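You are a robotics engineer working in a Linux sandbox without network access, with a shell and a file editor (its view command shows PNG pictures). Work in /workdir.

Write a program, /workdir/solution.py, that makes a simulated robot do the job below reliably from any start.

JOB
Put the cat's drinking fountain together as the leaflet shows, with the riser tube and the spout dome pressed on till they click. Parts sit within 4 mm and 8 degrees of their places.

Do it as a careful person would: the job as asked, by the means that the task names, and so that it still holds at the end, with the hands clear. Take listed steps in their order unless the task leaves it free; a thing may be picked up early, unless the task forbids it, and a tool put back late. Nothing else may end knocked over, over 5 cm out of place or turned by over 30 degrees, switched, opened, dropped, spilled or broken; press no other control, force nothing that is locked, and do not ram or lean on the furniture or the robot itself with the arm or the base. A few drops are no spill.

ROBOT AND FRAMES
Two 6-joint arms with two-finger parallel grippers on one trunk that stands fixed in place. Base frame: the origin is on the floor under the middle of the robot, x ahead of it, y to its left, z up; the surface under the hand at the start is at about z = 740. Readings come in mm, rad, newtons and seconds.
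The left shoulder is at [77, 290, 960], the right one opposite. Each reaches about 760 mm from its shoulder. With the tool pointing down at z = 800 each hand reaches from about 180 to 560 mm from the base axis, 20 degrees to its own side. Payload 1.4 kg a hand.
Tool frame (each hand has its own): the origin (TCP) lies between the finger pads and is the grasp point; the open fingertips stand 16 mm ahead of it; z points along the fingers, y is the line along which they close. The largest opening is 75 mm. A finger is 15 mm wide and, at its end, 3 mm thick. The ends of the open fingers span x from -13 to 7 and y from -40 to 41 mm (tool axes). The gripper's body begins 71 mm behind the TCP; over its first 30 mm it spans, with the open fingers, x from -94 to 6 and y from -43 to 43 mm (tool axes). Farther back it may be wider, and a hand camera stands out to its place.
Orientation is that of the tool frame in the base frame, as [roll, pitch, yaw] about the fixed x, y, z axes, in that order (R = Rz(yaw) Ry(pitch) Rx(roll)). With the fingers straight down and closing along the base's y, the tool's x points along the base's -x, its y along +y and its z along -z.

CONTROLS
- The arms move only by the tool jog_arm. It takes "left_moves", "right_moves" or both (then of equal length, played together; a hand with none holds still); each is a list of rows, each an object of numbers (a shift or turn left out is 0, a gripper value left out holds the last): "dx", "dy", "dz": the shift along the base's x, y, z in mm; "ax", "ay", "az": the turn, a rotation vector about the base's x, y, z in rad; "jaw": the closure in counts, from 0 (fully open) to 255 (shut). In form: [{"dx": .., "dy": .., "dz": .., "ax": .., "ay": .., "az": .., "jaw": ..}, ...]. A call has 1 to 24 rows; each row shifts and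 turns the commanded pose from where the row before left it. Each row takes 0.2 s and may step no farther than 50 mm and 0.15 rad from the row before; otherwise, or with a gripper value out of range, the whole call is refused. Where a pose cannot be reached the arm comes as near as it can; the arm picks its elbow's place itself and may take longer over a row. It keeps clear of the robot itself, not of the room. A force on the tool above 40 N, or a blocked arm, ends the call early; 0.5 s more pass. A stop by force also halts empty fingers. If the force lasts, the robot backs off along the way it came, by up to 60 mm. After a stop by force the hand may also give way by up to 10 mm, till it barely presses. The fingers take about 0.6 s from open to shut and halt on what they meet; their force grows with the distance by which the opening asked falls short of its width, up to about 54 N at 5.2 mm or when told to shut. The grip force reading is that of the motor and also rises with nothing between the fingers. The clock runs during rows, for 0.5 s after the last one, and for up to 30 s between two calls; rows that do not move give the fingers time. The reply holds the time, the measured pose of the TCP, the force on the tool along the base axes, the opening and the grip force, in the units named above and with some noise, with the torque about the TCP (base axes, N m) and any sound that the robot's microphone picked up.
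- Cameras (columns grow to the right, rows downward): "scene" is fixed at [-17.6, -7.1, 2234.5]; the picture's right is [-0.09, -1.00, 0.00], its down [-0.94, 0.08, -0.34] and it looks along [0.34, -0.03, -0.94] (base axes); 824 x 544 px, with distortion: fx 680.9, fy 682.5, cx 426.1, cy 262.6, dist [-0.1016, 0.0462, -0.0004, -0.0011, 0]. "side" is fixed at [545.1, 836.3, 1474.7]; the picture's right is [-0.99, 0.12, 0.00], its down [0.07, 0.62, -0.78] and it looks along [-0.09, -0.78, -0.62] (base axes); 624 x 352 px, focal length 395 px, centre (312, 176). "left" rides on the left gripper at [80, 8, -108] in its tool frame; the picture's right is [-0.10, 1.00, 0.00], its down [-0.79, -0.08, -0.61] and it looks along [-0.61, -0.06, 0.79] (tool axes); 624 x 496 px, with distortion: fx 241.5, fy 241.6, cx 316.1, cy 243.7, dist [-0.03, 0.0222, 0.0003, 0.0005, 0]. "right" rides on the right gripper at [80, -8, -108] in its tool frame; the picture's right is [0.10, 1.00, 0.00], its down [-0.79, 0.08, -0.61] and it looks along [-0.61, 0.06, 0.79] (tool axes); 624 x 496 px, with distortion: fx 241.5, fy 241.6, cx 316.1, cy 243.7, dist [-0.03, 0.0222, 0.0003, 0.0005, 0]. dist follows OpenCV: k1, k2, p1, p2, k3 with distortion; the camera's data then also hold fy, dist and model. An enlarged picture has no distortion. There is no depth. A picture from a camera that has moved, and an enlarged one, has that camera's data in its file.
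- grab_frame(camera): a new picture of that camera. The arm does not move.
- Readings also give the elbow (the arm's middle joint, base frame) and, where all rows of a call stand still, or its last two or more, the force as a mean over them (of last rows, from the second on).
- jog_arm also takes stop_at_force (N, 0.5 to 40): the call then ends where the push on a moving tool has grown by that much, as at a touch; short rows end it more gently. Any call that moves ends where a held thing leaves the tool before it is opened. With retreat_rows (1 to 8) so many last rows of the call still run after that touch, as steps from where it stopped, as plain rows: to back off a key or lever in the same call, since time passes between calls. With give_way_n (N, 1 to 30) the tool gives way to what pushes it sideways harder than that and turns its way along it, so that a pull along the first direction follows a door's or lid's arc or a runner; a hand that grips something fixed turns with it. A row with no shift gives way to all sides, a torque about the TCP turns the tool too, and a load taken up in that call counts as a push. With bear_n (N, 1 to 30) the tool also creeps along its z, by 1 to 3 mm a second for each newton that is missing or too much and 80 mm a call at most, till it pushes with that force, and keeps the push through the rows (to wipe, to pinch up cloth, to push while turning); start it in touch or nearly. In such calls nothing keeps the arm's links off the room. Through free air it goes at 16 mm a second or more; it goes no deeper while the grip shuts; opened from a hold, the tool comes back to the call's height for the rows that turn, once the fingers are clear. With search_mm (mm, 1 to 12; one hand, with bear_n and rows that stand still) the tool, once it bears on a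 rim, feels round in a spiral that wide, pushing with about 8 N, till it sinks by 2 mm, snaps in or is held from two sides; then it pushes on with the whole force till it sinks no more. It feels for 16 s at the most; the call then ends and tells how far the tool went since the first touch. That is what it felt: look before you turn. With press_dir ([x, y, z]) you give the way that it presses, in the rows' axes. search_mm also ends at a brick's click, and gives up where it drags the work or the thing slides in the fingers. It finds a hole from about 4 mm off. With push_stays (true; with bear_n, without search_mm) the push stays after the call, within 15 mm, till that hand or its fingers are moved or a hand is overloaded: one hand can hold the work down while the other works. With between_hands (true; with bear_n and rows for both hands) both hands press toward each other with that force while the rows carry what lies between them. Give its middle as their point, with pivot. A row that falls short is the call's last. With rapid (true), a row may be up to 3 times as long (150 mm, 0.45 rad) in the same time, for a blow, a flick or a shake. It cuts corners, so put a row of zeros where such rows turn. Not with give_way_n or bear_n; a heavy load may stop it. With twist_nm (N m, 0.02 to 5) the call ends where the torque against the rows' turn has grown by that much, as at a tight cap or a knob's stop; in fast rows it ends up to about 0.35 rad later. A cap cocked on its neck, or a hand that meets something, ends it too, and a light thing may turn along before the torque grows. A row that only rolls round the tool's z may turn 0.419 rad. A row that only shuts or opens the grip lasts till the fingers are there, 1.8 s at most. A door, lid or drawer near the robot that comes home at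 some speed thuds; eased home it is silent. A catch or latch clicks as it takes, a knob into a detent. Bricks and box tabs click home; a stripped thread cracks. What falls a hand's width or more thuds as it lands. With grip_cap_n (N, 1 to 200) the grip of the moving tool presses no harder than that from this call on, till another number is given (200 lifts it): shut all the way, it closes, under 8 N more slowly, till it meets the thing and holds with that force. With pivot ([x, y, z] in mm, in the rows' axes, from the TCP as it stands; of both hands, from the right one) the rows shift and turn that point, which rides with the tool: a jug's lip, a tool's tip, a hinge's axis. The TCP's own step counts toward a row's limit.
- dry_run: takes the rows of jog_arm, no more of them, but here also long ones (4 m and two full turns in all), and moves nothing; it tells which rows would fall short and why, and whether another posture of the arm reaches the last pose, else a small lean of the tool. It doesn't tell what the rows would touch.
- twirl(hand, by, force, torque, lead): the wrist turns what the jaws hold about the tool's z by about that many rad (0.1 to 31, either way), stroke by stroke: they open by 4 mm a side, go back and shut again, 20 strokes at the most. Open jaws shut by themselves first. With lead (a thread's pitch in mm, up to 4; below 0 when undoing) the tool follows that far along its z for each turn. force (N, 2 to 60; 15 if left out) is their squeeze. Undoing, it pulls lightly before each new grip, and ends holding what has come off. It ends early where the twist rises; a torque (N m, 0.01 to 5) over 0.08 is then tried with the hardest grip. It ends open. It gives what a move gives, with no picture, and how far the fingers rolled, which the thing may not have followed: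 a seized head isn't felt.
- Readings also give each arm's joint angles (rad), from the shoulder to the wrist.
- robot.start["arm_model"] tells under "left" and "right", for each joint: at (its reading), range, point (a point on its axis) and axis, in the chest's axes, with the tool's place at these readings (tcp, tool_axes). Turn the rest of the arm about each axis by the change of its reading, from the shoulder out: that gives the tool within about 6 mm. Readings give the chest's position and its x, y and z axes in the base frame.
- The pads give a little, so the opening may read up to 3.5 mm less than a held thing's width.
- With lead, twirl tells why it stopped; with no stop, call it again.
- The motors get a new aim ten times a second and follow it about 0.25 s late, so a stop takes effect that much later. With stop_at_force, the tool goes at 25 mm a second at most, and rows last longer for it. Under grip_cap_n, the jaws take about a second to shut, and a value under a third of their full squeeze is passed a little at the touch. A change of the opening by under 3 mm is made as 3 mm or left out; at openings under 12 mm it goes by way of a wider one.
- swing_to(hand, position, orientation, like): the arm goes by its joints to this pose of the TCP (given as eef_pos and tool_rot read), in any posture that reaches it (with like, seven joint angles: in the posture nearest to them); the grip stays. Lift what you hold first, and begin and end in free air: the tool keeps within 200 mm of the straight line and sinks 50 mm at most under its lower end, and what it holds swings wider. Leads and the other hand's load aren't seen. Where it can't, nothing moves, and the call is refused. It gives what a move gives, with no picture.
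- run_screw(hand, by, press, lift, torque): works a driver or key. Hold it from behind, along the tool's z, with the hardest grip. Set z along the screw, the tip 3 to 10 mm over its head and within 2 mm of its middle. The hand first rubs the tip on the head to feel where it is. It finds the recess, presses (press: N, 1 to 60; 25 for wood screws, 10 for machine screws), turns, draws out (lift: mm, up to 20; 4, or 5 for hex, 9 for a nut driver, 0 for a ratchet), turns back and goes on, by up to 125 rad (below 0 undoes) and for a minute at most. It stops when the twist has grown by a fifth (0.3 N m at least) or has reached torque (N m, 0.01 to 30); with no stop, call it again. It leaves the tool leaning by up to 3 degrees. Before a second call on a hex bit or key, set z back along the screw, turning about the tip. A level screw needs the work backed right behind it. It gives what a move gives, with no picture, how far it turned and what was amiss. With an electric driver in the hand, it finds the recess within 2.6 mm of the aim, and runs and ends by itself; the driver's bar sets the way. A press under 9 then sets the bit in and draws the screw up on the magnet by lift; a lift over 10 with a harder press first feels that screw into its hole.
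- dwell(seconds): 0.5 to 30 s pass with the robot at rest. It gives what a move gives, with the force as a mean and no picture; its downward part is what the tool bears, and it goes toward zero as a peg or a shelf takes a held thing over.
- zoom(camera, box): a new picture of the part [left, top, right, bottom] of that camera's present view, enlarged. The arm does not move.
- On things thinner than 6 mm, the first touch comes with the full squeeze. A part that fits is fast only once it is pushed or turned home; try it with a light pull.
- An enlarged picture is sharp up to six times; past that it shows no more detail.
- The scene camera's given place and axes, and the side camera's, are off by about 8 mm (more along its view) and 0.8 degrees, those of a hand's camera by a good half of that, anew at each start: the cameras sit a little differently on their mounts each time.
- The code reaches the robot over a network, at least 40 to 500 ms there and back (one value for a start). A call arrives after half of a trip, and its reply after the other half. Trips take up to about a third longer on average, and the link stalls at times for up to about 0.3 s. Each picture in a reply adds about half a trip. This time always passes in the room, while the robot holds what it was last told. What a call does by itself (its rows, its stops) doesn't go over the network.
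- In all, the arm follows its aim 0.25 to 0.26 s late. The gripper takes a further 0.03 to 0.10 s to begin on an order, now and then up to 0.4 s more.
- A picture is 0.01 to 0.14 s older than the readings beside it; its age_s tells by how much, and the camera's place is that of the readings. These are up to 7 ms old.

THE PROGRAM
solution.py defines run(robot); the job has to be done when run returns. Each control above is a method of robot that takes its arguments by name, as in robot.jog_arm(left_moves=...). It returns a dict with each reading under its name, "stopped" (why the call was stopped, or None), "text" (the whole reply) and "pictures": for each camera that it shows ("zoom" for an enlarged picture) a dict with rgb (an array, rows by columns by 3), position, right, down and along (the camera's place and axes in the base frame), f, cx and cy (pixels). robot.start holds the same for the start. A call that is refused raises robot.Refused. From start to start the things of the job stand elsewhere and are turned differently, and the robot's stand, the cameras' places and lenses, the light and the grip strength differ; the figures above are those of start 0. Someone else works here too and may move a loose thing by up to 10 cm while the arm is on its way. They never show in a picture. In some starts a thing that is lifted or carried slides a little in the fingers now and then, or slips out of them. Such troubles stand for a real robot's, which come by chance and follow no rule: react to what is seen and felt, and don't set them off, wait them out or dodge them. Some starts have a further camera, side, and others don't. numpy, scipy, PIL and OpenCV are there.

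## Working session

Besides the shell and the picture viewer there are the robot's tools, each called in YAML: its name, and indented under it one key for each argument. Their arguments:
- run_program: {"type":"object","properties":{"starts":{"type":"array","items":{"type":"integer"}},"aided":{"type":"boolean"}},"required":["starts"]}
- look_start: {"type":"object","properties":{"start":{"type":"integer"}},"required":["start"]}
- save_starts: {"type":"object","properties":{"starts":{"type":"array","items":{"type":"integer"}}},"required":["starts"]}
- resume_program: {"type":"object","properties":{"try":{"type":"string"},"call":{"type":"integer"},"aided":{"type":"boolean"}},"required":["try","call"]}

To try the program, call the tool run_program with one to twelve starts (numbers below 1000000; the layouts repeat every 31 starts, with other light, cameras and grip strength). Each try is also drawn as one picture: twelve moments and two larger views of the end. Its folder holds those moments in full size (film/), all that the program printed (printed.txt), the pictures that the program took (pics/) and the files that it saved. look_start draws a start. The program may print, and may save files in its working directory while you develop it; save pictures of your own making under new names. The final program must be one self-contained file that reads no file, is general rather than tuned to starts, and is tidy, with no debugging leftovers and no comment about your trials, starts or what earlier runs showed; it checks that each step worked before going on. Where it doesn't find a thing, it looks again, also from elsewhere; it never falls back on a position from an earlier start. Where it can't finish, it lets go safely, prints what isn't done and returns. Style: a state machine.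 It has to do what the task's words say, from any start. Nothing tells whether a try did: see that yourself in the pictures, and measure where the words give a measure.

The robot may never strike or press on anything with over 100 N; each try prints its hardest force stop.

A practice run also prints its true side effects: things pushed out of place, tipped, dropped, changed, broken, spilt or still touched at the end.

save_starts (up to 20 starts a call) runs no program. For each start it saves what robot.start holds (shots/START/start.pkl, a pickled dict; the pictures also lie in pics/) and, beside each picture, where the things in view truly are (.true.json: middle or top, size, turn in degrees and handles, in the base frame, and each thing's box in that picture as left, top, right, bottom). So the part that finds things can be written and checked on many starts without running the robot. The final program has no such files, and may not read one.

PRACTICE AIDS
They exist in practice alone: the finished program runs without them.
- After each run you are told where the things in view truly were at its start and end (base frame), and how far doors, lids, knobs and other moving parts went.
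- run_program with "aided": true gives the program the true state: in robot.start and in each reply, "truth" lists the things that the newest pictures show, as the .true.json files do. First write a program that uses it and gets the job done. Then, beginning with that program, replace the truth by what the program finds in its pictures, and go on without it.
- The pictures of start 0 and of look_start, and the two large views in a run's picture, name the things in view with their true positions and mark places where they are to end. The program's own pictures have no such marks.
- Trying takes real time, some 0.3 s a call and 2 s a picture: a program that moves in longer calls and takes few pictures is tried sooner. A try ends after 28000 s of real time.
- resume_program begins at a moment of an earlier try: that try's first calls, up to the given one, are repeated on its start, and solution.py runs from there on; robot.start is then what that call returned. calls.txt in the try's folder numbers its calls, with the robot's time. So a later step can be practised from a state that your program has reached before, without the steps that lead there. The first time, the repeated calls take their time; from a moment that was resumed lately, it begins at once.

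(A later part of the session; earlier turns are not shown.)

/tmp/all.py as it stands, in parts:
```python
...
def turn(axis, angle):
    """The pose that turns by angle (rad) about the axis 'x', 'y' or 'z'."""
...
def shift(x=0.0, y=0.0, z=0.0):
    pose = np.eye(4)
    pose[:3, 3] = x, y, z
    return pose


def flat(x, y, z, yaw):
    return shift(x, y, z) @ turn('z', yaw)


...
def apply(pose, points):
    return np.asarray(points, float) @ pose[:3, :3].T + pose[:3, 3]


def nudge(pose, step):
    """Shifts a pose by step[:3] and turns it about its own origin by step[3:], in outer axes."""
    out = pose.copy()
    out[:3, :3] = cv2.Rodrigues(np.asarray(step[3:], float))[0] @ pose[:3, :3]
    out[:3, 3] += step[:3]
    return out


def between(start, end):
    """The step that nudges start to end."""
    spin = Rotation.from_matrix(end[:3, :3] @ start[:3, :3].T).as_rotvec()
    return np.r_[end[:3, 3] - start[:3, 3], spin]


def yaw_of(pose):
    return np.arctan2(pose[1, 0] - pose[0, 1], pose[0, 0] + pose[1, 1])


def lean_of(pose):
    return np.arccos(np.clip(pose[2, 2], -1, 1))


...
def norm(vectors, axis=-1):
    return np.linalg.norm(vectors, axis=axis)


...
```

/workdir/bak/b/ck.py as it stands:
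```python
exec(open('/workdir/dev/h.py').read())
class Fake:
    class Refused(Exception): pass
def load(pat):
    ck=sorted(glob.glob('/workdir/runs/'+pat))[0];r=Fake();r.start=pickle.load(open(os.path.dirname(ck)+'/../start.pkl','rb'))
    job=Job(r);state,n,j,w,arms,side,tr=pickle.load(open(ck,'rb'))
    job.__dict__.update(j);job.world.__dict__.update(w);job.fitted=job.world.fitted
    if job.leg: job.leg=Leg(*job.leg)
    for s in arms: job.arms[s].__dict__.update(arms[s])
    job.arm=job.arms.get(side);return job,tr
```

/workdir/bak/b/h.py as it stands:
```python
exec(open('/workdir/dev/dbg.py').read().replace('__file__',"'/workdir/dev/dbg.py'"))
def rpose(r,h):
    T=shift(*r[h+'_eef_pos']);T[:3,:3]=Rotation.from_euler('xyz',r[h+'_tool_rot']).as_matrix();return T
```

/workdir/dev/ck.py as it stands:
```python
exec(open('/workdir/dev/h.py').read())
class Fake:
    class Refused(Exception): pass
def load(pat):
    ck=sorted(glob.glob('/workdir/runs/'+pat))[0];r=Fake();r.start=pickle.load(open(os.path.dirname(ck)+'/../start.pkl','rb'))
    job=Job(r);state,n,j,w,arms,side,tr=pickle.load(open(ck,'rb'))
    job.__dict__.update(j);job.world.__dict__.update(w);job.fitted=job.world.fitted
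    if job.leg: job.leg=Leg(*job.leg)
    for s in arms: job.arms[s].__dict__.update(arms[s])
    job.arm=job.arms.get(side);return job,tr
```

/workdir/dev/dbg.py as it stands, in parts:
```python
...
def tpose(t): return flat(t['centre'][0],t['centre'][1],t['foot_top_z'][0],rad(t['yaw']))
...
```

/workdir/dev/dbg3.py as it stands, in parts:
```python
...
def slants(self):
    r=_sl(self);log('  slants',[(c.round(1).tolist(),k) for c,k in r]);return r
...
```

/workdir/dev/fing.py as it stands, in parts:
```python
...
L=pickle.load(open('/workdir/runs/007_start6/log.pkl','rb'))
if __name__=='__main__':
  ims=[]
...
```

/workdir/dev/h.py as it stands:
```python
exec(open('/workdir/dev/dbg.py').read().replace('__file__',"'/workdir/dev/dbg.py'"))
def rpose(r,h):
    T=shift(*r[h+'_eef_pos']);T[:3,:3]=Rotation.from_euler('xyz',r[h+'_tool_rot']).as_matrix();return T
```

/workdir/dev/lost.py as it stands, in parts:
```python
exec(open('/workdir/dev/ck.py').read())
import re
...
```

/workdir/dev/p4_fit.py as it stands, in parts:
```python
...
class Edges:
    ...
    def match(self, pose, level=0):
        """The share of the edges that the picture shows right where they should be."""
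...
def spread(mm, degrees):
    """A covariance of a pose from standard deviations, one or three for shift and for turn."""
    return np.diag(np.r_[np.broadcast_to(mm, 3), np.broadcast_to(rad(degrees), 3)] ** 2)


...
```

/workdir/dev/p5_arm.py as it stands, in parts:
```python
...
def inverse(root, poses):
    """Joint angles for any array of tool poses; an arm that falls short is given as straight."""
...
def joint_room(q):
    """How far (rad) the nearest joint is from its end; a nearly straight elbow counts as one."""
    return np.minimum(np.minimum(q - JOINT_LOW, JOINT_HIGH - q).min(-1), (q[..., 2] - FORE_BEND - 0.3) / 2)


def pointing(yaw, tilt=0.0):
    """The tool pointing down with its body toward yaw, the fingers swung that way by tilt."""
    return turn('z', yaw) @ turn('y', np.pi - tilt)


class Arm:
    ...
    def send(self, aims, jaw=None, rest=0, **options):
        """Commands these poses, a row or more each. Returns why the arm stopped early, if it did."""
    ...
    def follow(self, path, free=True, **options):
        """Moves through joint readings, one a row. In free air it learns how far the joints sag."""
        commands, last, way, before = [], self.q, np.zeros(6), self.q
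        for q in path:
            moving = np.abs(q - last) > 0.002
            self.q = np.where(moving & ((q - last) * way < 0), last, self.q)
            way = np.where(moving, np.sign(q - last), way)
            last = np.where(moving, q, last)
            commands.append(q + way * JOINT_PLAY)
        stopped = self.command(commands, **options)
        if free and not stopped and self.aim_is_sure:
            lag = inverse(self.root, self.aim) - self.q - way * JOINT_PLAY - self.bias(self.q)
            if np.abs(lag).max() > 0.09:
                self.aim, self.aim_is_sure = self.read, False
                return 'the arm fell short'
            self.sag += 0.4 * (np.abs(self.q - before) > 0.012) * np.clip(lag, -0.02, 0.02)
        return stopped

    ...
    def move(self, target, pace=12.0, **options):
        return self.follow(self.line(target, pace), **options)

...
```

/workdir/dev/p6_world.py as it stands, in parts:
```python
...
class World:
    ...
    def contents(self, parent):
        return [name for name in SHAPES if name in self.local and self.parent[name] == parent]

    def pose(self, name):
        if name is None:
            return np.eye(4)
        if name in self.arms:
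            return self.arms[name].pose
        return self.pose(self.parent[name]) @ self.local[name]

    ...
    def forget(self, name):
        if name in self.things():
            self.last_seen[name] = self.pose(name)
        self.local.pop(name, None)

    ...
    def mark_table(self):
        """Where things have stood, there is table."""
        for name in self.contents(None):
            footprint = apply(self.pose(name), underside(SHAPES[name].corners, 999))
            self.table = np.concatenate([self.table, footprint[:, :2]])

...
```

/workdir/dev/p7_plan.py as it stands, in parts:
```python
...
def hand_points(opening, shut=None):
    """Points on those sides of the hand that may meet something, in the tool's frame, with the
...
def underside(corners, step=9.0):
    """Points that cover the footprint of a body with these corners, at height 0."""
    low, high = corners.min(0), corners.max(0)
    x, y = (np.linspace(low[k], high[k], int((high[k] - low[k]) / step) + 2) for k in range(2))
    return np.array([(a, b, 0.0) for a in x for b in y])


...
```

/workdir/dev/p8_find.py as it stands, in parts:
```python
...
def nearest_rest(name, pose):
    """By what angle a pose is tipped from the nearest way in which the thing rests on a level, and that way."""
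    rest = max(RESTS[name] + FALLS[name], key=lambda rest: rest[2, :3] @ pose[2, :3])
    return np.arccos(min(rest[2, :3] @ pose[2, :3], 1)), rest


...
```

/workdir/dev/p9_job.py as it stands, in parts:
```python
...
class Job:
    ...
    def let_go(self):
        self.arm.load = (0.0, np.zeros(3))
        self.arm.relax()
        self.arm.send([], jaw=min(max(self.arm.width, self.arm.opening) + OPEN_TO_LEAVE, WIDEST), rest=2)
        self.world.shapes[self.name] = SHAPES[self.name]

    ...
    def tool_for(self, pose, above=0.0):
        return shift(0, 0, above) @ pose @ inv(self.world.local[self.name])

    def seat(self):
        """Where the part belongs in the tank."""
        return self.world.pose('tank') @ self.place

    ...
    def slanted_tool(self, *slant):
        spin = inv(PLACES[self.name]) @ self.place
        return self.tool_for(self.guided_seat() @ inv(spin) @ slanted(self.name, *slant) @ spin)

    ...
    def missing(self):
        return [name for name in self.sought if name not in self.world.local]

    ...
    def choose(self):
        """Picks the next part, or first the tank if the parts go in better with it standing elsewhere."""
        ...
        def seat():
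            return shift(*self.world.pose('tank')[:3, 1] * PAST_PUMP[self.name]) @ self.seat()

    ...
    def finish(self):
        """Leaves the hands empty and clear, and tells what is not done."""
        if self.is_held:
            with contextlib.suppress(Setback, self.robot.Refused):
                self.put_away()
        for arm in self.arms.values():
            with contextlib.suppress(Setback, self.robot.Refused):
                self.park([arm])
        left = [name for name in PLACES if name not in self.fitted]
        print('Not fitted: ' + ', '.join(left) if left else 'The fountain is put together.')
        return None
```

```bash
cd /workdir; cat dev/lay.py; cat dev/dbg.py | head -70; ls shots | tr '\n' ' '; sed -n 1,99p dev/p3_parts.py
```

```text
import json,pickle,numpy as np,glob
for s in range(20):
    st=pickle.load(open(f'shots/{s}/start.pkl','rb'))
    T={}
    for f in glob.glob(f'shots/{s}/pics/*.true.json'):
        for t in json.load(open(f))['things']: T[t['name']]=t
    print(s,'cams',{k:(np.round(v['position']).tolist(),round(v['f'])) for k,v in st['pictures'].items() if k in('scene','side')},'L',st['left_eef_pos'],'R',st['right_eef_pos'],'chest',st['chest position'], st['chest axes'][0])
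    print('    ',' '.join(f"{n.split()[-1]}({t['centre'][0]:.0f},{t['centre'][1]:.0f},{t['foot_top_z'][0]:.0f}|{t['yaw']:.0f})" for n,t in sorted(T.items())))
    if s==0: sz={n:t['size'] for n,t in T.items()}
    for n,t in T.items():
        if t['size']!=sz.get(n): print('   SIZE',n,t['size'])
import os,pickle,glob,json
from PIL import Image
D=os.path.dirname(os.path.abspath(__file__))
for _f in sorted(glob.glob(D+'/p[0-9]*.py')): exec(compile(open(_f).read(),_f,'exec'))
import sys; sys.path.insert(0,D)
from mont import mont
np.set_printoptions(precision=2,suppress=True,linewidth=170)
SHORT={'fountain tank':'tank','fountain pump':'pump','foam block':'foam','pump cover':'cover','filter deck':'deck','carbon filter':'filter','drinking plate':'plate','riser tube':'riser','spout dome':'dome','drying stand':'stand','leaflet':'leaflet'}
def tpose(t): return flat(t['centre'][0],t['centre'][1],t['foot_top_z'][0],rad(t['yaw']))
def overlay(view,items,screen=None,img=None,k=1):
    im=view.rgb.copy() if img is None else img
    if k!=1: im=cv2.resize(im,None,fx=k,fy=k,interpolation=cv2.INTER_CUBIC)
    for n,(sh,T) in enumerate(items):
        sc=[apply(o[1],o[0].faces) for m,o in enumerate(items) if m!=n]+([screen] if screen is not None else [])
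        e=Edges(view,sh,T,np.concatenate(sc) if sc else None,5000)
        for u in (e.place(T)[0]+0.5)*k-0.5: cv2.circle(im,tuple(np.round(u*16).astype(int)),14,[(255,0,255),(255,0,0),(0,255,0),(0,255,255)][n%4],-1,cv2.LINE_AA,4)
    return im
def rectify(view,T,z,hx,hy,k=5,at=(0,0),grid=10):
    X,Y=np.meshgrid(np.arange(-hx,hx,1/k)+at[0],-np.arange(-hy,hy,1/k)+at[1])
    u=view.project(apply(T,np.dstack([X,Y,np.full(X.shape,z)]))).astype(np.float32)
    im=cv2.remap(view.rgb,u[...,0],u[...,1],cv2.INTER_CUBIC)
    for gx in range(-200,201,grid):
        for gy in range(-200,201,grid):
            c=(int((gx-at[0]+hx)*k),int((hy-gy+at[1])*k));cv2.circle(im,c,2 if gx==0 or gy==0 else 1,(255,0,0),-1)
    return im
0 1 10 11 12 13 14 15 16 17 18 19 2 3 4 5 6 7 8 9 # ---------------------------------------------------------------- the parts
# Each frame has its origin in the middle of the underside; +y points to the riser's side.

TABLE = 740.0
AXIS_Y = 36.0
LEAFLET_FACE = shift(0, -95.5) @ turn('x', rad(-28))
GREY, DARK, BLUE = (0, 0, 1), (-0.7, -0.3, 0), (-0.7, 0, 0.7)


def tray(half_x, half_y, radius, low, high, wall, floor, closed=True):
    return loft([(half_x, half_y, radius, low), (half_x, half_y, radius, high),
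                 (half_x - wall, half_y - wall, radius - wall, high),
                 (half_x - wall, half_y - wall, radius - wall, floor)], arc=5, caps=(closed, True))


def collar(radius, low, high):
    return lathe([(radius, low), (radius, high), (8.8, high), (8.8, low)], (0, AXIS_Y))


def make_shapes():
    wall = [(2.9, 0), (1.45, 0.39), (0.39, 1.45), (0, 2.9)]
    wall += [(1.5 - 1.5 * np.cos(a), 83.5 + 1.5 * np.sin(a)) for a in np.linspace(0, np.pi, 7)] + [(3, 4)]
    tank = [loft([(85 - inset, 75 - inset, 7.8 - inset, z) for inset, z in wall], arc=5)]
    tank += [ridge(1.4, 34.7, 4, 12.2, (s * 24.2, 14.75)) for s in (-1, 1)]
    tank += [ridge(24, 1.4, 4, 12.2, (0, y)) for y in (-18.6, 7.8, 48.1)]
    tank += [ridge(4, 2.6, 4, 53.8, (s * 79, t * 50)) for s in (-1, 1) for t in (-1, 1)]
    nozzle = lathe([(5, 34), (5, 43.6), (4.6, 45), (3.9, 45.75), (3, 46)], (0, 8), (False, True))
    cover = loft([(26.5, 35.5, 0.1, 37.5), (26.5, 35.5, 0.1, 0), (29, 38, 1.2, 0), (29, 38, 1.2, 40)])
    deck = [tray(80.5, 70.5, 5, 0, 9, 3, 3), collar(14, 3, 24)]
    deck += [ridge(37.2, 1.3, 3, 8.3, (0, -28 + s * 25.2)) for s in (-1, 1)]
    deck += [ridge(1.3, 15.1, 3, 8.3, (s * 47.2, -28)) for s in (-1, 1)]
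    dome = lathe([(12.3, 0), (12.3, 16), (25, 16.01), (25, 24.8), (16, 31.5), (6, 34)], caps=(True, True), arc=9)
    board = loft([(210, 1, 0, z) for z in np.linspace(0, 300, 16)], arc=1)
    return {
        'tank': Shape(tank),
        'pump': Shape([soft_block(22, 18, 34, 1.7), nozzle],
                      [wall_mark(k * 5.05, 1.3, -18, 10, 27, 1) for k in range(-3, 4)]
                      + [ring_mark(5.05, 34.05, (0, 8)), ring_mark(5, 44.2, (0, 8), 1)], DARK, 2.0),
        'foam': Shape([soft_block(22, 11, 30, 1.5)], (), (0.3, 0.6, -0.7), 2.0),
        'cover': Shape([cover], [ring_mark(8.75, 40, (0, 21.25))], (-0.7, 0.7, 0.2), 2.0),
        'riser': Shape([lathe([(5.3, 0), (8, 0), (8, 85), (5.3, 85), (5.3, 0.01)])], (), BLUE, 2.0),
        'deck': Shape(deck),
        'filter': Shape([soft_block(45, 23, 18, 1.0)],
                        [box_mark(12.5, 17.9, 18.5, (k * 28, 0)) for k in (-1, 0, 1)], GREY, 2.0),
        'plate': Shape([tray(85, 75, 8, 6, 16, 3, 9, False), collar(16, 9, 27)],
                       [box_mark(1.5, 15, 9.2, (k * 8.75, -40)) for k in range(-4, 5)]),
        'dome': Shape([dome], [ring_mark(3.5, 34)], BLUE, 2.0),
        'stand': Shape([soft_block(65, 25, 8, 1.2), lathe([(7.6, 8), (7.6, 18)], (40, 0), (False, True))],
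                       (), (-0.3, 0, 0.7)),
        'leaflet': Shape([apply(LEAFLET_FACE, board)], (), GREY, 6.0),
    }


SHAPES = make_shapes()

# The leaflet's steps, each with its part's place in the tank's frame.
PLACES = {'pump': shift(0, 28, 4), 'foam': shift(0, -5.5, 4), 'cover': shift(0, 14.75, 4),
          'riser': shift(0, AXIS_Y, 38), 'deck': shift(0, 0, 54), 'filter': shift(0, -28, 57),
          'plate': shift(0, 0, 79), 'dome': shift(0, AXIS_Y, 108)}
FIXTURES = ('stand', 'leaflet')
ROUND_PARTS = ('riser', 'dome')
# Into how many equal turns about its axis a thing looks and fits the same.
SYMMETRY = dict.fromkeys(SHAPES, 1) | {'foam': 2, 'filter': 2} | dict.fromkeys(ROUND_PARTS, 24)


def symmetry(name, rest):
    """Into how many equal turns about the upright a part that rests so looks the same."""
    return SYMMETRY[name] if abs(rest[2, 2]) > 0.99 else 1


def resting(name, axis, degrees, spin=0):
    """A part's pose when it lies so spun and tipped on a level at height 0, with its middle over the origin."""
    tipped = turn(axis, rad(degrees)) @ turn('z', rad(spin))
    corners = apply(tipped, SHAPES[name].corners)
    middle = (corners.min(0) + corners.max(0)) / 2
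    return shift(-middle[0], -middle[1], -corners[:, 2].min()) @ tipped


def leanings(name):
    """Poses, about 20 degrees apart, in which a fallen part may lean on other things."""
    most = {'tank': 18, 'deck': 54, 'plate': 54, 'filter': 90, 'foam': 90, 'riser': 72}.get(name, 162)
    return [resting(name, 'y', tilt, spin) for tilt in range(18, most + 1, 18)
            for spin in np.arange(0, 360 / SYMMETRY[name], 22 / np.sin(rad(tilt)))]


# The ways in which a thing may stand (riser and dome also on the drying stand), and lie after a fall.
RESTS = {name: [np.eye(4)] for name in SHAPES}
RESTS |= {'riser': [shift(0, 0, 6)], 'dome': [shift(0, 0, 2), resting('dome', 'y', 53)]}
SIDEWAYS = [('x', 90), ('y', 90), ('x', -90), ('y', -90)]
FALLS = {'pump': SIDEWAYS + [('x', 152)], 'cover': SIDEWAYS + [('x', 180)], 'foam': SIDEWAYS[:2],
         'riser': [('y', 90)], 'dome': [('y', 90), ('y', 180)]}
FALLS = {name: [resting(name, *way) for way in FALLS.get(name, ())] for name in SHAPES}
# Foam and riser are the same either way up: the pose that turns them over.
FLIPS = {'foam': shift(0, 0, 30) @ turn('y', np.pi), 'riser': shift(0, 0, 85) @ turn('y', np.pi)}

# ---------------------------------------------------------------- the hand
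# Cross-sections of a finger in the tool's frame: z, x from, x to, y from, y to.
FINGER = np.array([(-62, -92, 7.7, 2.5, 24), (-54, -80, 7.7, 2.2, 22.6), (-40, -56, 7, 1.4, 17.8),
                   (-20, -37.2, 7.4, 1.1, 8.3), (0, -19.3, 5.2, 0, 5.4), (10, -11.2, 6, 0, 3.3),
```

```bash
cd /workdir; cat > solution.py <<'P'
for _f in('h',): exec(open('/workdir/dev/%s.py'%_f).read())
def run(robot):
    arm=Arm(robot,'left')
    def test(A,T):
        rows=[];last=arm.read;mid=T.copy();mid[:3,3]=(340,T[1,3],1000)
        for a in(mid,A,T):
            rows.append(dict(zip(('dx','dy','dz','ax','ay','az'),between(last,a).tolist())));last=a
        t=robot.dry_run(left_moves=rows)['text'];m=re.search(r'row 3: (.*?); short by (\S+) mm',t)
        return (float(m[2]),m[1][-12:]) if m else (0,t[:60])
    def show(tag,A,T,op):
        d,why=test(A,T);v=A[:3,3]-T[:3,3];S=shift(*v/norm(v)*d)@T;P=apply(S,hand_points(op))
        g=np.maximum(P[:,0]-167,P[:,2]-855);k=g.argmin()
        print(tag,'limit',S[:3,3].round(0),why,'gap %.0f'%g[k],hand_points(op)[k].round(0),'room %.2f'%joint_room(inverse(arm.root,S)))
    for y in(0,100,300,450):
        for x in(200,240):
            T=shift(x,y,700)@pointing(0 if y<400 else .6,0);show('down y%d x%d'%(y,x),shift(0,0,200)@T,T,75)
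    for tilt in(-15,12,24,36):
        T=shift(260,100,700)@pointing(0,rad(tilt));show('down tilt%d'%tilt,shift(0,0,250)@T,T,75)
    for z in(760,830,870,900,950):
        for y in(0,150,300):
            T=shift(60,y,z)@pointing(0 if y==300 else -.5,0);show('back z%d y%d'%(z,y),shift(280,0,0)@T,T,75)
    for op in(75,54,30,0):
        arm.send([],jaw=op,rest=4)
        for yaw,roll in((-90,0),(-90,15),(-90,-15),(-75,0),(-45,0),(-30,0),(-110,0)):
            T=shift(140,139,757)@pointing(rad(yaw),0)@turn('x',rad(roll));show('side op%d yaw%d roll%d'%(op,yaw,roll),shift(200,0,0)@T,T,op)
P
```

```text
(no output)
```

run_program:
  starts: [21]
  aided: true

```text
start 21: the program crashed; ended at 0 s after 1 calls; force stops 0; side effects: none; picture: runs/039_start21/film.png
truly, at the start (base frame, mm): fountain tank middle [438.0, 30.0, 782.0], turned 178.0 degrees; fountain pump middle [252.0, 58.0, 763.0], turned -149.0 degrees; foam block middle [316.0, -105.0, 755.0], turned 42.0 degrees; pump cover middle [410.0, 187.0, 760.0], turned -79.0 degrees; filter deck middle [314.0, 377.0, 752.0], turned -75.0 degrees; carbon filter middle [258.0, 203.0, 749.0], turned 82.0 degrees; drinking plate middle [461.0, -334.0, 754.0], turned 28.0 degrees; riser tube middle [273.0, -211.0, 790.0], turned -80.0 degrees; spout dome middle [454.0, -172.0, 757.0], turned -139.0 degrees; drying stand middle [280.0, -250.0, 753.0], turned -80.0 degrees
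truly, at the end (base frame, mm): fountain tank middle [438.0, 30.0, 782.0], turned 178.0 degrees; fountain pump middle [252.0, 58.0, 763.0], turned -149.0 degrees; foam block middle [316.0, -105.0, 755.0], turned 42.0 degrees; pump cover middle [410.0, 187.0, 760.0], turned -79.0 degrees; filter deck middle [314.0, 377.0, 752.0], turned -75.0 degrees; carbon filter middle [258.0, 203.0, 749.0], turned 82.0 degrees; drinking plate middle [461.0, -334.0, 754.0], turned 28.0 degrees; riser tube middle [273.0, -211.0, 790.0], turned -80.0 degrees; spout dome middle [454.0, -172.0, 757.0], turned -139.0 degrees; drying stand middle [280.0, -250.0, 753.0], turned -80.0 degrees
Traceback (most recent call last):
  File "solution.py", line 16, in run
    T=shift(x,y,700)@pointing(0 if y<400 else .6,0);show('down y%d x%d'%(y,x),shift(0,0,200)@T,T,75)
                                                    ~~~~^^^^^^^^^^^^^^^^^^^^^^^^^^^^^^^^^^^^^^^^^^^^
  File "solution.py", line 11, in show
    d,why=test(A,T);v=A[:3,3]-T[:3,3];S=shift(*v/norm(v)*d)@T;P=apply(S,hand_points(op))
          ~~~~^^^^^
  File "solution.py", line 8, in test
    t=robot.dry_run(left_moves=rows)['text'];m=re.search(r'row 3: (.*?); short by (\S+) mm',t)
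                                               ^^
NameError: name 're' is not defined. Did you forget to import 're'?
```

save_starts:
  starts: [20,21,22,23,24,25,26,27,28,29,30]

```text
shots/20: start.pkl, pics/000_scene.true.json, pics/000_right.true.json, pics/000_left.true.json, pics/000_side.true.json
shots/21: start.pkl, pics/000_scene.true.json, pics/000_right.true.json, pics/000_left.true.json, pics/000_side.true.json
shots/22: start.pkl, pics/000_scene.true.json, pics/000_right.true.json, pics/000_left.true.json, pics/000_side.true.json
shots/23: start.pkl, pics/000_scene.true.json, pics/000_right.true.json, pics/000_left.true.json, pics/000_side.true.json
shots/24: start.pkl, pics/000_scene.true.json, pics/000_right.true.json, pics/000_left.true.json, pics/000_side.true.json
shots/25: start.pkl, pics/000_scene.true.json, pics/000_right.true.json, pics/000_left.true.json, pics/000_side.true.json
shots/26: start.pkl, pics/000_scene.true.json, pics/000_right.true.json, pics/000_left.true.json, pics/000_side.true.json
shots/27: start.pkl, pics/000_scene.true.json, pics/000_right.true.json, pics/000_left.true.json, pics/000_side.true.json
shots/28: start.pkl, pics/000_scene.true.json, pics/000_right.true.json, pics/000_left.true.json, pics/000_side.true.json
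shots/29: start.pkl, pics/000_scene.true.json, pics/000_right.true.json, pics/000_left.true.json, pics/000_side.true.json
shots/30: start.pkl, pics/000_scene.true.json, pics/000_right.true.json, pics/000_left.true.json, pics/000_side.true.json
```

```bash
cd /workdir; cut -c1-130 runs/039_start21/printed.txt | head -30
```

```text
Traceback (most recent call last):
  File "solution.py", line 16, in run
    T=shift(x,y,700)@pointing(0 if y<400 else .6,0);show('down y%d x%d'%(y,x),shift(0,0,200)@T,T,75)
                                                    ~~~~^^^^^^^^^^^^^^^^^^^^^^^^^^^^^^^^^^^^^^^^^^^^
  File "solution.py", line 11, in show
    d,why=test(A,T);v=A[:3,3]-T[:3,3];S=shift(*v/norm(v)*d)@T;P=apply(S,hand_points(op))
          ~~~~^^^^^
  File "solution.py", line 8, in test
    t=robot.dry_run(left_moves=rows)['text'];m=re.search(r'row 3: (.*?); short by (\S+) mm',t)
                                               ^^
NameError: name 're' is not defined. Did you forget to import 're'?
```

```bash
cd /workdir; sed -i '1a import re' solution.py; head -3 solution.py
```

```text
for _f in('h',): exec(open('/workdir/dev/%s.py'%_f).read())
import re
def run(robot):
```

run_program:
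  starts: [21]
  aided: true

```text
start 21: the program ran to its end; ended at 11 s after 59 calls; force stops 0; side effects: none; picture: runs/041_start21/film.png
truly, at the start (base frame, mm): fountain tank middle [438.0, 30.0, 782.0], turned 178.0 degrees; fountain pump middle [252.0, 58.0, 763.0], turned -149.0 degrees; foam block middle [316.0, -105.0, 755.0], turned 42.0 degrees; pump cover middle [410.0, 187.0, 760.0], turned -79.0 degrees; filter deck middle [314.0, 377.0, 752.0], turned -75.0 degrees; carbon filter middle [258.0, 203.0, 749.0], turned 82.0 degrees; drinking plate middle [461.0, -334.0, 754.0], turned 28.0 degrees; riser tube middle [273.0, -211.0, 790.0], turned -80.0 degrees; spout dome middle [454.0, -172.0, 757.0], turned -139.0 degrees; drying stand middle [280.0, -250.0, 753.0], turned -80.0 degrees
truly, at the end (base frame, mm): fountain tank middle [438.0, 30.0, 782.0], turned 178.0 degrees; fountain pump middle [252.0, 58.0, 763.0], turned -149.0 degrees; foam block middle [316.0, -105.0, 755.0], turned 42.0 degrees; pump cover middle [410.0, 187.0, 760.0], turned -79.0 degrees; filter deck middle [314.0, 377.0, 752.0], turned -75.0 degrees; carbon filter middle [258.0, 203.0, 749.0], turned 82.0 degrees; drinking plate middle [461.0, -334.0, 754.0], turned 28.0 degrees; riser tube middle [273.0, -211.0, 790.0], turned -80.0 degrees; spout dome middle [454.0, -172.0, 757.0], turned -139.0 degrees; drying stand middle [280.0, -250.0, 753.0], turned -80.0 degrees
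oom 0.55
side op75 yaw-75 roll0 limit [226. 139. 757.] robot's body gap -2 [  8. -62. -62.] room 0.69
side op75 yaw-45 roll0 limit [216. 139. 757.] robot's body gap 0 [ 89.   0. -98.] room 0.68
side op75 yaw-30 roll0 limit [202. 139. 757.] robot's body gap -2 [  8. -62. -62.] room 0.63
side op75 yaw-110 roll0 limit [255. 139. 757.] robot's body gap -3 [-96. -62. -62.] room 0.69
side op54 yaw-90 roll0 limit [216. 139. 757.] robot's body gap -2 [-96. -51. -62.] room 0.64
side op54 yaw-90 roll15 limit [140. 139. 757.] left hand would fall short: row 1, 3 (row 1: joint 4 at its  gap -60 [ -6. -30.  16.] room 0.60
side op54 yaw-90 roll-15 limit [231. 139. 757.] robot's body gap -7 [ -98.  -46. -102.] room 0.52
side op54 yaw-75 roll0 limit [215. 139. 757.] robot's body gap -3 [  8. -51. -62.] room 0.66
side op54 yaw-45 roll0 limit [208. 139. 757.] robot's body gap -1 [  8. -51. -62.] room 0.66
side op54 yaw-30 roll0 limit [196. 139. 757.] robot's body gap -3 [  8. -51. -62.] room 0.62
side op54 yaw-110 roll0 limit [245. 139. 757.] robot's body gap -3 [-96. -51. -62.] room 0.67
side op30 yaw-90 roll0 limit [206. 139. 757.] robot's body gap -7 [-98. -46. -60.] room 0.61
side op30 yaw-90 roll15 limit [140. 139. 757.] left hand would fall short: row 1, 3 (row 1: joint 4 at its  gap -48 [-56. -33. -41.] room 0.60
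side op30 yaw-90 roll-15 limit [228. 139. 757.] robot's body gap -10 [ -98.  -46. -102.] room 0.51
side op30 yaw-75 roll0 limit [204. 139. 757.] robot's body gap -10 [  8. -46. -60.] room 0.63
side op30 yaw-45 roll0 limit [199. 139. 757.] robot's body gap -6 [  8. -46. -60.] room 0.63
side op30 yaw-30 roll0 limit [191. 139. 757.] robot's body gap -6 [  8. -46. -60.] room 0.60
side op30 yaw-110 roll0 limit [236. 139. 757.] robot's body gap -8 [-98. -46. -60.] room 0.64
side op0 yaw-90 roll0 limit [206. 139. 757.] robot's body gap -7 [-98. -46. -60.] room 0.61
side op0 yaw-90 roll15 limit [140. 139. 757.] left hand would fall short: row 1, 3 (row 1: joint 4 at its  gap -35 [-96. -23. -55.] room 0.60
side op0 yaw-90 roll-15 limit [228. 139. 757.] robot's body gap -10 [ -98.  -46. -102.] room 0.51
side op0 yaw-75 roll0 limit [199. 139. 757.] robot's body gap -15 [  8. -46. -60.] room 0.62
side op0 yaw-45 roll0 limit [195. 139. 757.] robot's body gap -10 [  8. -46. -60.] room 0.62
side op0 yaw-30 roll0 limit [188. 139. 757.] robot's body gap -9 [  8. -46. -60.] room 0.59
side op0 yaw-110 roll0 limit [236. 139. 757.] robot's body gap -8 [-98. -46. -60.] room 0.64
```

```bash
cd /workdir; cut -c1-130 runs/040_start21/printed.txt | head -36
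```

```text
cut: runs/040_start21/printed.txt: No such file or directory
```

```bash
cd /workdir; cut -c1-130 runs/041_start21/printed.txt | head -30
```

```text
down y0 x200 limit [200.   0. 700.] left hand would fall short: row 1, 3 (row 1: joint 4 at its  gap -56 [ 95.   0. -99.] room 0.7
down y0 x240 limit [240.   0. 700.] left hand would fall short: row 1, 3 (row 1: joint 4 at its  gap -37 [ 110.    0. -114.] room 
down y100 x200 limit [200. 100. 755.] robot's body gap -2 [ 89.   0. -98.] room 0.70
down y100 x240 limit [240. 100. 755.] robot's body gap -2 [ 89.   0. -98.] room 0.83
down y300 x200 limit [200. 300. 700.] left hand would fall short: row 2, 3 (row 2: the arm would m gap -56 [ 95.   0. -99.] room 0
down y300 x240 limit [240. 300. 755.] robot's body gap -2 [ 89.   0. -98.] room 0.49
down y450 x200 limit [200. 450. 751.] robot's body gap -8 [  8.  62. -62.] room 0.59
down y450 x240 limit [240. 450. 753.] robot's body gap -3 [ 89.   6. -99.] room 0.72
down tilt-15 limit [260. 100. 700.] left hand would fall short: row 1, 2 (row 1: joint 4 at its  gap 16 [ 110.    0. -114.] room 0
down tilt12 limit [260. 100. 776.] robot's body gap -2 [ 95.   0. -99.] room 0.74
down tilt24 limit [260. 100. 801.] robot's body gap -2 [ 100.    0. -101.] room 0.63
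down tilt36 limit [260. 100. 827.] robot's body gap -5 [ 100.    0. -101.] room 0.54
back z760 y0 limit [ 60.   0. 760.] left hand would fall short: row 1, 3 (row 1: joint 4 at its  gap -111 [ -6. -39.  16.] room 0.
back z760 y150 limit [200. 150. 760.] robot's body gap -3 [  8. -62. -62.] room 0.59
back z760 y300 limit [207. 300. 760.] robot's body gap 3 [ 89.   0. -98.] room 0.36
back z830 y0 limit [ 60.   0. 830.] left hand would fall short: row 1, 3 (row 1: joint 4 at its  gap -41 [-6. 39. 16.] room 0.55
back z830 y150 limit [195. 150. 830.] robot's body gap -0 [  7. -46. -20.] room 0.68
back z830 y300 limit [230. 300. 830.] robot's body gap 55 [  8. -46. -60.] room 0.56
back z870 y0 limit [ 60.   0. 870.] left hand would fall short: row 1, 3 (row 1: joint 4 at its  gap -1 [-6. 39. 16.] room 0.55
back z870 y150 limit [190. 150. 870.] robot's body gap -1 [  5. -40.  16.] room 0.67
back z870 y300 limit [226. 300. 870.] robot's body gap 52 [  7.  39. -20.] room 0.64
back z900 y0 limit [ 60.   0. 900.] left hand would fall short: row 1, 3 (row 1: joint 4 at its  gap 29 [-6. 39. 16.] room 0.51
back z900 y150 limit [ 60. 150. 900.] every row is in reach gap 29 [-6. 39. 16.] room 0.48
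back z900 y300 limit [215. 300. 900.] robot's body gap 42 [ 6. 38.  8.] room 0.51
back z950 y0 limit [ 60.   0. 950.] left hand would fall short: row 1 (row 1: joint 4 at its end gap 79 [-6. 39. 16.] room 0.31
back z950 y150 limit [ 60. 150. 950.] every row is in reach gap 79 [-6. 39. 16.] room 0.26
back z950 y300 limit [164. 300. 950.] robot's body gap 79 [-6. 39. 16.] room 0.21
side op75 yaw-90 roll0 limit [226. 139. 757.] robot's body gap -2 [-96. -62. -62.] room 0.66
side op75 yaw-90 roll15 limit [140. 139. 757.] left hand would fall short: row 1, 3 (row 1: joint 4 at its  gap -70 [ -6. -40.  16
side op75 yaw-90 roll-15 limit [243. 139. 757.] robot's body gap 1 [-79. -62. -62.] room 0.55
```

```bash
cd /workdir; python - <<'P'
import glob,re,numpy as np
n=0;runs=0
for run in sorted(glob.glob('runs/02[7-9]_*')+glob.glob('runs/03[0347]_*')):
    try:L=open(run+'/log.txt').read().split('\n')
    except: continue
    runs+=1;state=''
    for l in L:
        if l.startswith('== #'): state=' '.join(l.split()[4:6])
        m=re.match(r'  !! TRUTH moved (\w+) \[(.*?)\] (\S+) -> \[(.*?)\] (\S+)',l)
        if m:
            a,b=np.array(m[2].split(','),float),np.array(m[4].split(','),float)
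            if np.linalg.norm(a-b)>18 and abs(a[2]-b[2])<1.5 and not re.match('(carry|set_down|recover|put_away|survey)',state): print(run[5:],state,m[1],a[:2],b[:2],'d %.0f turn %.0f'%(np.linalg.norm(a-b),(float(m[5])-float(m[3])+180)%360-180));n+=1
print(n,runs)
P
python - <<'P'
import json,glob,numpy as np
for s in range(31):
    T={}
    for f in glob.glob(f'/workdir/shots/{s}/pics/*.true.json'):
        for t in json.load(open(f))['things']: T[t['name']]=t
    print(s,len(T),T.get('leaflet',{}).get('centre'),T.get('leaflet',{}).get('yaw'),end=' | ')
P
```

```text
027_start9 approach foam foam [232. -76.] [ 300. -104.] d 74 turn 4
028_start6 approach plate plate [ 619. -219.] [ 651. -214.] d 32 turn -1
033_start67 approach tank tank [592.  33.] [558. -25.] d 67 turn 4
034_start50 approach pump deck [516. 202.] [523. 264.] d 62 turn 0
034_start69 approach pump pump [381. -25.] [361.   3.] d 34 turn 0
034_start69 approach pump pump [361.   3.] [350.  19.] d 19 turn 0
034_start71 approach pump pump [338. 250.] [257. 250.] d 81 turn -1
034_start78 approach pump pump [387. 184.] [423. 234.] d 62 turn -1
037_start26 approach pump tank [533. 184.] [575. 135.] d 65 turn 0
9 75
0 10 None None | 1 10 None None | 2 10 None None | 3 11 [726.0, -22.0, 873.0] -90.0 | 4 10 None None | 5 10 None None | 6 10 None None | 7 10 None None | 8 10 None None | 9 11 [705.0, 126.0, 873.0] -90.0 | 10 10 None None | 11 10 None None | 12 10 None None | 13 10 None None | 14 10 None None | 15 10 None None | 16 10 None None | 17 10 None None | 18 10 None None | 19 10 None None | 20 10 None None | 21 10 None None | 22 10 None None | 23 10 None None | 24 10 None None | 25 10 None None | 26 10 None None | 27 10 None None | 28 11 [739.0, -76.0, 873.0] -95.0 | 29 10 None None | 30 10 None None | 
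```

```bash
cd /workdir; cat > dev/plansim.py <<'P'
"""Offline check of the planner on random layouts: ideal arms, no pictures.  usage: first last [moved]"""
exec(open('/workdir/dev/ck.py').read())
import time,io
def outline(name,T,step=6): return apply(T,underside(SHAPES[name].corners,step))[:,:2]
def gap(a,b):
    from scipy.spatial import cKDTree
    return cKDTree(a).query(b)[0].min()
def real(s):
    T={}
    for f in glob.glob(f'/workdir/shots/{s}/pics/*.true.json'):
        for t in json.load(open(f))['things']: T[SHORT[t['name']]]=t
    P={k:tpose(t) for k,t in T.items()};on=T['dome'].get('tilt',0)<10 and abs(T['dome']['centre'][2]-757)<1.5 and norm(P['dome'][:2,3]-P['stand'][:2,3])<60
    if T['dome'].get('tilt',0)>20: P['dome']=flat(*T['dome']['centre'][:2],TABLE,rad(T['dome']['yaw']))@RESTS['dome'][1]
    return P
def layout(seed):
    rng=np.random.default_rng(seed);P=real(seed%31)
    if 'leaflet' not in P: P['leaflet']=flat(P['tank'][0,3]+252,P['tank'][1,3]+rng.uniform(-140,140),TABLE,rad(-90+rng.uniform(-6,6)))
    if seed<31: return P,rng
    for _ in range(3):
      for k in rng.permutation([k for k in P if k not in('leaflet','riser')]):
        for _ in range(30):
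            d=rng.normal(0,8 if k=='tank' else 18,2);T=shift(*d)@shift(*P[k][:2,3])@turn('z',rng.normal(0,.2) if k=='stand' else rng.uniform(-np.pi,np.pi))@shift(*-P[k][:2,3])@P[k]
            o=outline(k,T)
            if o[:,0].min()>198 and T[0,3]<650 and abs(T[1,3])<520 and all(gap(o,outline(j,P[j]))>22 for j in P if j!=k and j!='riser'):
                if k=='stand': P['riser']=T@inv(P[k])@P['riser']
                P[k]=T;break
    return P,rng
def send(self,aims,jaw=None,rest=0,**o):
    if jaw is not None: self.opening=jaw if jaw else self.width*SQUASH.get(JOB.name,1)-1;self.is_shut=not jaw
def follow(self,path,free=True,**o):
    self.send([],**o);self.q=np.clip(path[-1],JOINT_LOW,JOINT_HIGH)
    if np.abs(self.q-path[-1]).max()>.03: return 'the arm fell short'
Arm.send=send;Arm.follow=follow;Arm.relax=lambda self,**o:self.send([],**o);Arm.renew_aim=lambda s:None
class Sim(Job):
    def prepare(self): return 'inspect'
    def look(self,*a,**k): return True
    def survey(self):
        for k in self.missing(): self.world.put(k,None,self.world.last_seen[k],spread(1,1))
        return 'inspect'
    def inspect(self): self.world.mark_table();return 'choose'
    def approach(self):
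        w=self.world
        if self.name in self.to_move:
            self.to_move.remove(self.name);k=self.name
            for _ in range(50):
                a=self.rng.uniform(0,7);T=shift(*self.rng.uniform(30,100)*np.array([np.cos(a),np.sin(a)]))@w.pose(k);o=outline(k,T)
                if o[:,0].min()>186 and all(gap(o,outline(j,w.pose(j)))>10 for j in w.contents(None) if j!=k):
                    w.local[k]=T;w.forget(k);self.notes.append('moved %s to %s'%(k,T[:2,3].round(0)));return 'survey'
        self.legs+=1
        return Job.approach(self)
    def take(self):
        r=Job.take(self);w=self.world
        w.local[self.name]=nudge(np.eye(4),self.rng.normal(0,1,6)*(1.2,.2,1.2,.004,.025,.004))@w.local[self.name];return r
    def touch_down(self,tool):
        self.arm.move(nudge(tool,self.rng.normal(0,1,6)*(3,3,0,0,0,.015)));self.let_go()
    def set_down(self):
        r=Job.set_down(self);w=self.world;T=w.local[self.name];rest=nearest_rest(self.name,T)[1]
        if lean_of(T)<.3: w.local[self.name]=flat(*T[:2,3],TABLE,yaw_of(T))
        return r
    def line_up(self): return 'fit'
    def fit(self):
        c,s=self.slants()[0];self.arm.move(self.slanted_tool(c,s,1,4));self.arm.move(self.tool_for(self.seat()))
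        self.world.local[self.name]=inv(self.arm.pose)@self.seat();return 'release'
    def recover(self):
        self.world.look=lambda s,n,*a:{k:collections.namedtuple('F','is_good')(True) for k in n}
        return Job.recover(self)
def make(seed,moved=0):
    global JOB
    P,rng=layout(seed);r=Fake();r.start=pickle.load(open(f'/workdir/shots/{seed%31}/start.pkl','rb'))
    JOB=job=Sim(r);job.rng=rng;job.notes=[];job.legs=0;job.to_move=list(rng.permutation(['tank',*[k for k in PLACES if k!='riser']])[:moved])
    off=shift(*rng.normal(0,6,2))
    for k,T in P.items(): job.world.put(k,None,off@T,spread(.5,.5))
    for a in job.arms.values(): a.q=inverse(a.root,shift(PARKS[0][0],a.sign*PARKS[0][1],PARKS[0][2])@pointing(a.sign*PARKS[0][3]))
    return job
if __name__=='__main__' and sys.argv[0].endswith('plansim.py'):
  for seed in(range(int(sys.argv[1]),int(sys.argv[2])) if ',' not in sys.argv[1] else map(int,filter(None,sys.argv[1].split(',')))):
    job=make(seed,int(sys.argv[3]) if len(sys.argv)>3 else 0);t0=time.time();out=io.StringIO()
    with contextlib.redirect_stdout(out): job.run()
    L=out.getvalue().strip().split('\n');ok='put together' in L[-1]
    print(seed,'ok' if ok else 'FAIL','legs',job.legs,'%.0fs'%(time.time()-t0),'tank',job.world.pose('tank')[:2,3].round(0),dict(collections.Counter(L[:-1])) or '',job.notes if len(L)>1 else '',flush=True)
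P
export OMP_NUM_THREADS=1; (timeout 560 python dev/plansim.py 20 31 > /tmp/s1.txt 2>&1 &); timeout 560 python dev/plansim.py 31 45; cat /tmp/s1.txt
```

```text
31 ok legs 10 20s tank [525. 126.]  
32 ok legs 10 16s tank [354. -27.]  
33 FAIL legs 3 43s tank [399.  52.] {'cover: no route': 5} []
34 ok legs 10 22s tank [450.  76.]  
35 FAIL legs 0 37s tank [450. 112.] {'pump: no route': 5} []
36 FAIL legs 3 34s tank [544. -24.] {'foam: no route': 5} []
37 ok legs 9 15s tank [401.  46.]  
38 ok legs 11 14s tank [449. -26.]  
39 ok legs 9 12s tank [348.  51.]  
40 ok legs 9 11s tank [421.  50.]  
41 ok legs 9 11s tank [477.  36.]  
42 ok legs 10 10s tank [ 378. -123.]  
43 ok legs 9 10s tank [450.  47.]  
44 ok legs 9 11s tank [424.   1.]  
20 FAIL legs 0 38s tank [388.  -7.] {'pump: no route': 5} []
21 ok legs 9 13s tank [433.  24.]  
22 ok legs 9 12s tank [379. -27.]  
23 ok legs 9 17s tank [473. -76.]  
24 ok legs 10 13s tank [455.  77.]  
25 ok legs 10 15s tank [475. -71.]  
26 ok legs 11 14s tank [522. 175.]  
27 ok legs 9 14s tank [319.  50.]  
28 ok legs 9 14s tank [327. -78.]  
29 ok legs 10 12s tank [425.  73.]  
30 ok legs 9 13s tank [427.  51.]  
```

```bash
cd /workdir; cat > /tmp/t31.py <<'P'
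import sys;sys.argv=['x'];exec(open('/workdir/dev/plansim.py').read())
Lf={}
for f in sorted(glob.glob('/workdir/runs/0[23][0-9]_*/ck/*choose.pkl')):
    s=int(f.split('_start')[1].split('/')[0])%31;run=f.split('/')[3]
    if s in Lf or run<'027': continue
    state,n,j,w,arms,side,tr=pickle.load(open(f,'rb'))
    if 'leaflet' in w['local'] and 'tank' in w['local'] and w['parent']['tank'] is None and 'tank' in tr:
        Lf[s]=tpose(tr['tank'])@inv(w['local']['tank'])@w['local']['leaflet']
pickle.dump(Lf,open('/workdir/dev/leaflets.pkl','wb'))
for s in range(31):
    P=real(s)
    if s in Lf: P.setdefault('leaflet',Lf[s])
    O={k:outline(k,P[k],3) for k in P if k!='riser'}
    G=sorted((gap(O[a],O[b]),a,b) for a in O for b in O if a<b and {a,b}!={'dome','stand'})
    print(s,'minx %.0f'%min(o[:,0].min() for o in O.values()),' '.join('%s-%s %.0f'%(a,b,g) for g,a,b in G[:3]),'|',('leaflet %s %.0f front %.0f tank %s'%(P['leaflet'][:2,3].round(0),deg(yaw_of(P['leaflet'])),O['leaflet'][:,0].min(),P['tank'][:2,3]),[('%s %.0f'%(a if b=='leaflet' else b,g)) for g,a,b in G if 'leaflet' in(a,b)][:2]) if 'leaflet' in P else '')
P
OMP_NUM_THREADS=1 python /tmp/t31.py
```

```text
0 minx 342 filter-pump 23 pump-tank 47 deck-filter 48 | ('leaflet [864.  18.] -79 front 730 tank [571.  75.]', ['tank 68', 'cover 91'])
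1 minx 261 foam-tank 22 plate-stand 50 deck-filter 51 | ('leaflet [784. 123.] -85 front 670 tank [556. 135.]', ['tank 52', 'cover 79'])
2 minx 352 foam-stand 24 dome-plate 43 filter-pump 45 | ('leaflet [870. 259.] -89 front 771 tank [476. 165.]', ['cover 62', 'deck 137'])
3 minx 215 plate-stand 30 deck-filter 38 leaflet-plate 42 | ('leaflet [726. -22.] -90 front 630 tank [473.  61.]', ['plate 42', 'tank 46'])
4 minx 374 filter-tank 26 cover-tank 30 foam-tank 37 | ('leaflet [862. 247.] -84 front 744 tank [469. 126.]', ['pump 80', 'plate 82'])
5 minx 343 deck-filter 21 foam-tank 39 filter-pump 46 | ('leaflet [842. 193.] -99 front 714 tank [592.  33.]', ['tank 49', 'foam 143'])
6 minx 258 pump-tank 38 foam-tank 48 deck-leaflet 49 | ('leaflet [788. 197.] -88 front 683 tank [408.  69.]', ['deck 49', 'plate 105'])
7 minx 290 deck-tank 26 cover-deck 28 pump-tank 44 | ('leaflet [822. 108.] -98 front 699 tank [516.  81.]', ['plate 115', 'tank 116'])
8 minx 236 dome-tank 22 foam-plate 37 cover-tank 50 | ('leaflet [780.  28.] -86 front 670 tank [424. -28.]', ['plate 153', 'cover 164'])
9 minx 197 cover-tank 21 cover-deck 23 leaflet-plate 31 | ('leaflet [705. 126.] -90 front 609 tank [465.  95.]', ['plate 31', 'tank 32'])
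10 minx 238 cover-tank 29 foam-tank 38 foam-pump 71 | ('leaflet [754. 189.] -86 front 644 tank [485.  60.]', ['filter 78', 'tank 81'])
11 minx 251 pump-tank 35 cover-deck 52 leaflet-tank 58 | ('leaflet [728.  37.] -90 front 631 tank [ 480. -133.]', ['tank 58', 'deck 91'])
12 minx 261 plate-stand 37 leaflet-tank 54 deck-filter 54 | ('leaflet [772. 161.] -99 front 643 tank [489.  59.]', ['tank 54', 'cover 126'])
13 minx 328 foam-tank 18 dome-plate 19 filter-tank 45 | ('leaflet [829. -68.] -94 front 718 tank [521. -35.]', ['cover 83', 'plate 96'])
14 minx 292 pump-tank 37 cover-filter 43 filter-tank 43 | ('leaflet [769. -64.] -97 front 648 tank [483.  32.]', ['plate 73', 'deck 77'])
15 minx 349 dome-plate 32 leaflet-pump 44 cover-deck 49 | ('leaflet [865.  15.] -100 front 734 tank [ 506. -109.]', ['pump 44', 'deck 121'])
16 minx 306 foam-plate 25 pump-tank 25 cover-tank 39 | ('leaflet [786.  94.] -85 front 674 tank [479.  51.]', ['deck 51', 'plate 78'])
17 minx 269 plate-stand 21 cover-filter 25 deck-tank 39 | ('leaflet [833.  62.] -93 front 727 tank [582.  53.]', ['tank 64', 'deck 95'])
18 minx 191 cover-foam 48 pump-tank 49 dome-tank 56 | ('leaflet [783. -26.] -94 front 672 tank [418.  46.]', ['cover 151', 'plate 174'])
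19 minx 222 deck-foam 26 deck-tank 30 foam-tank 35 | ('leaflet [745.  57.] -93 front 636 tank [459.  16.]', ['deck 53', 'plate 58'])
20 minx 298 dome-pump 54 plate-stand 63 foam-stand 65 | 
21 minx 224 deck-filter 33 plate-stand 35 dome-plate 41 | ('leaflet [695.  69.] -84 front 577 tank [438.  30.]', ['tank 69', 'cover 134'])
22 minx 197 foam-tank 31 deck-pump 59 deck-filter 61 | 
23 minx 255 cover-foam 20 filter-tank 47 foam-stand 57 | 
24 minx 278 plate-stand 27 cover-pump 56 cover-tank 58 | 
25 minx 261 plate-stand 19 cover-tank 45 foam-pump 49 | 
26 minx 288 cover-tank 37 deck-filter 43 foam-tank 53 | ('leaflet [800.  34.] -95 front 687 tank [557. 163.]', ['plate 58', 'tank 71'])
27 minx 193 leaflet-tank 55 deck-leaflet 61 plate-stand 66 | ('leaflet [727. 152.] -84 front 608 tank [485.  58.]', ['tank 55', 'deck 61'])
28 minx 208 deck-tank 31 cover-plate 43 dome-plate 51 | ('leaflet [739. -76.] -95 front 625 tank [487.  64.]', ['plate 77', 'tank 78'])
29 minx 290 dome-foam 19 cover-tank 41 deck-pump 42 | 
30 minx 208 dome-foam 26 foam-tank 32 plate-stand 38 | 
```

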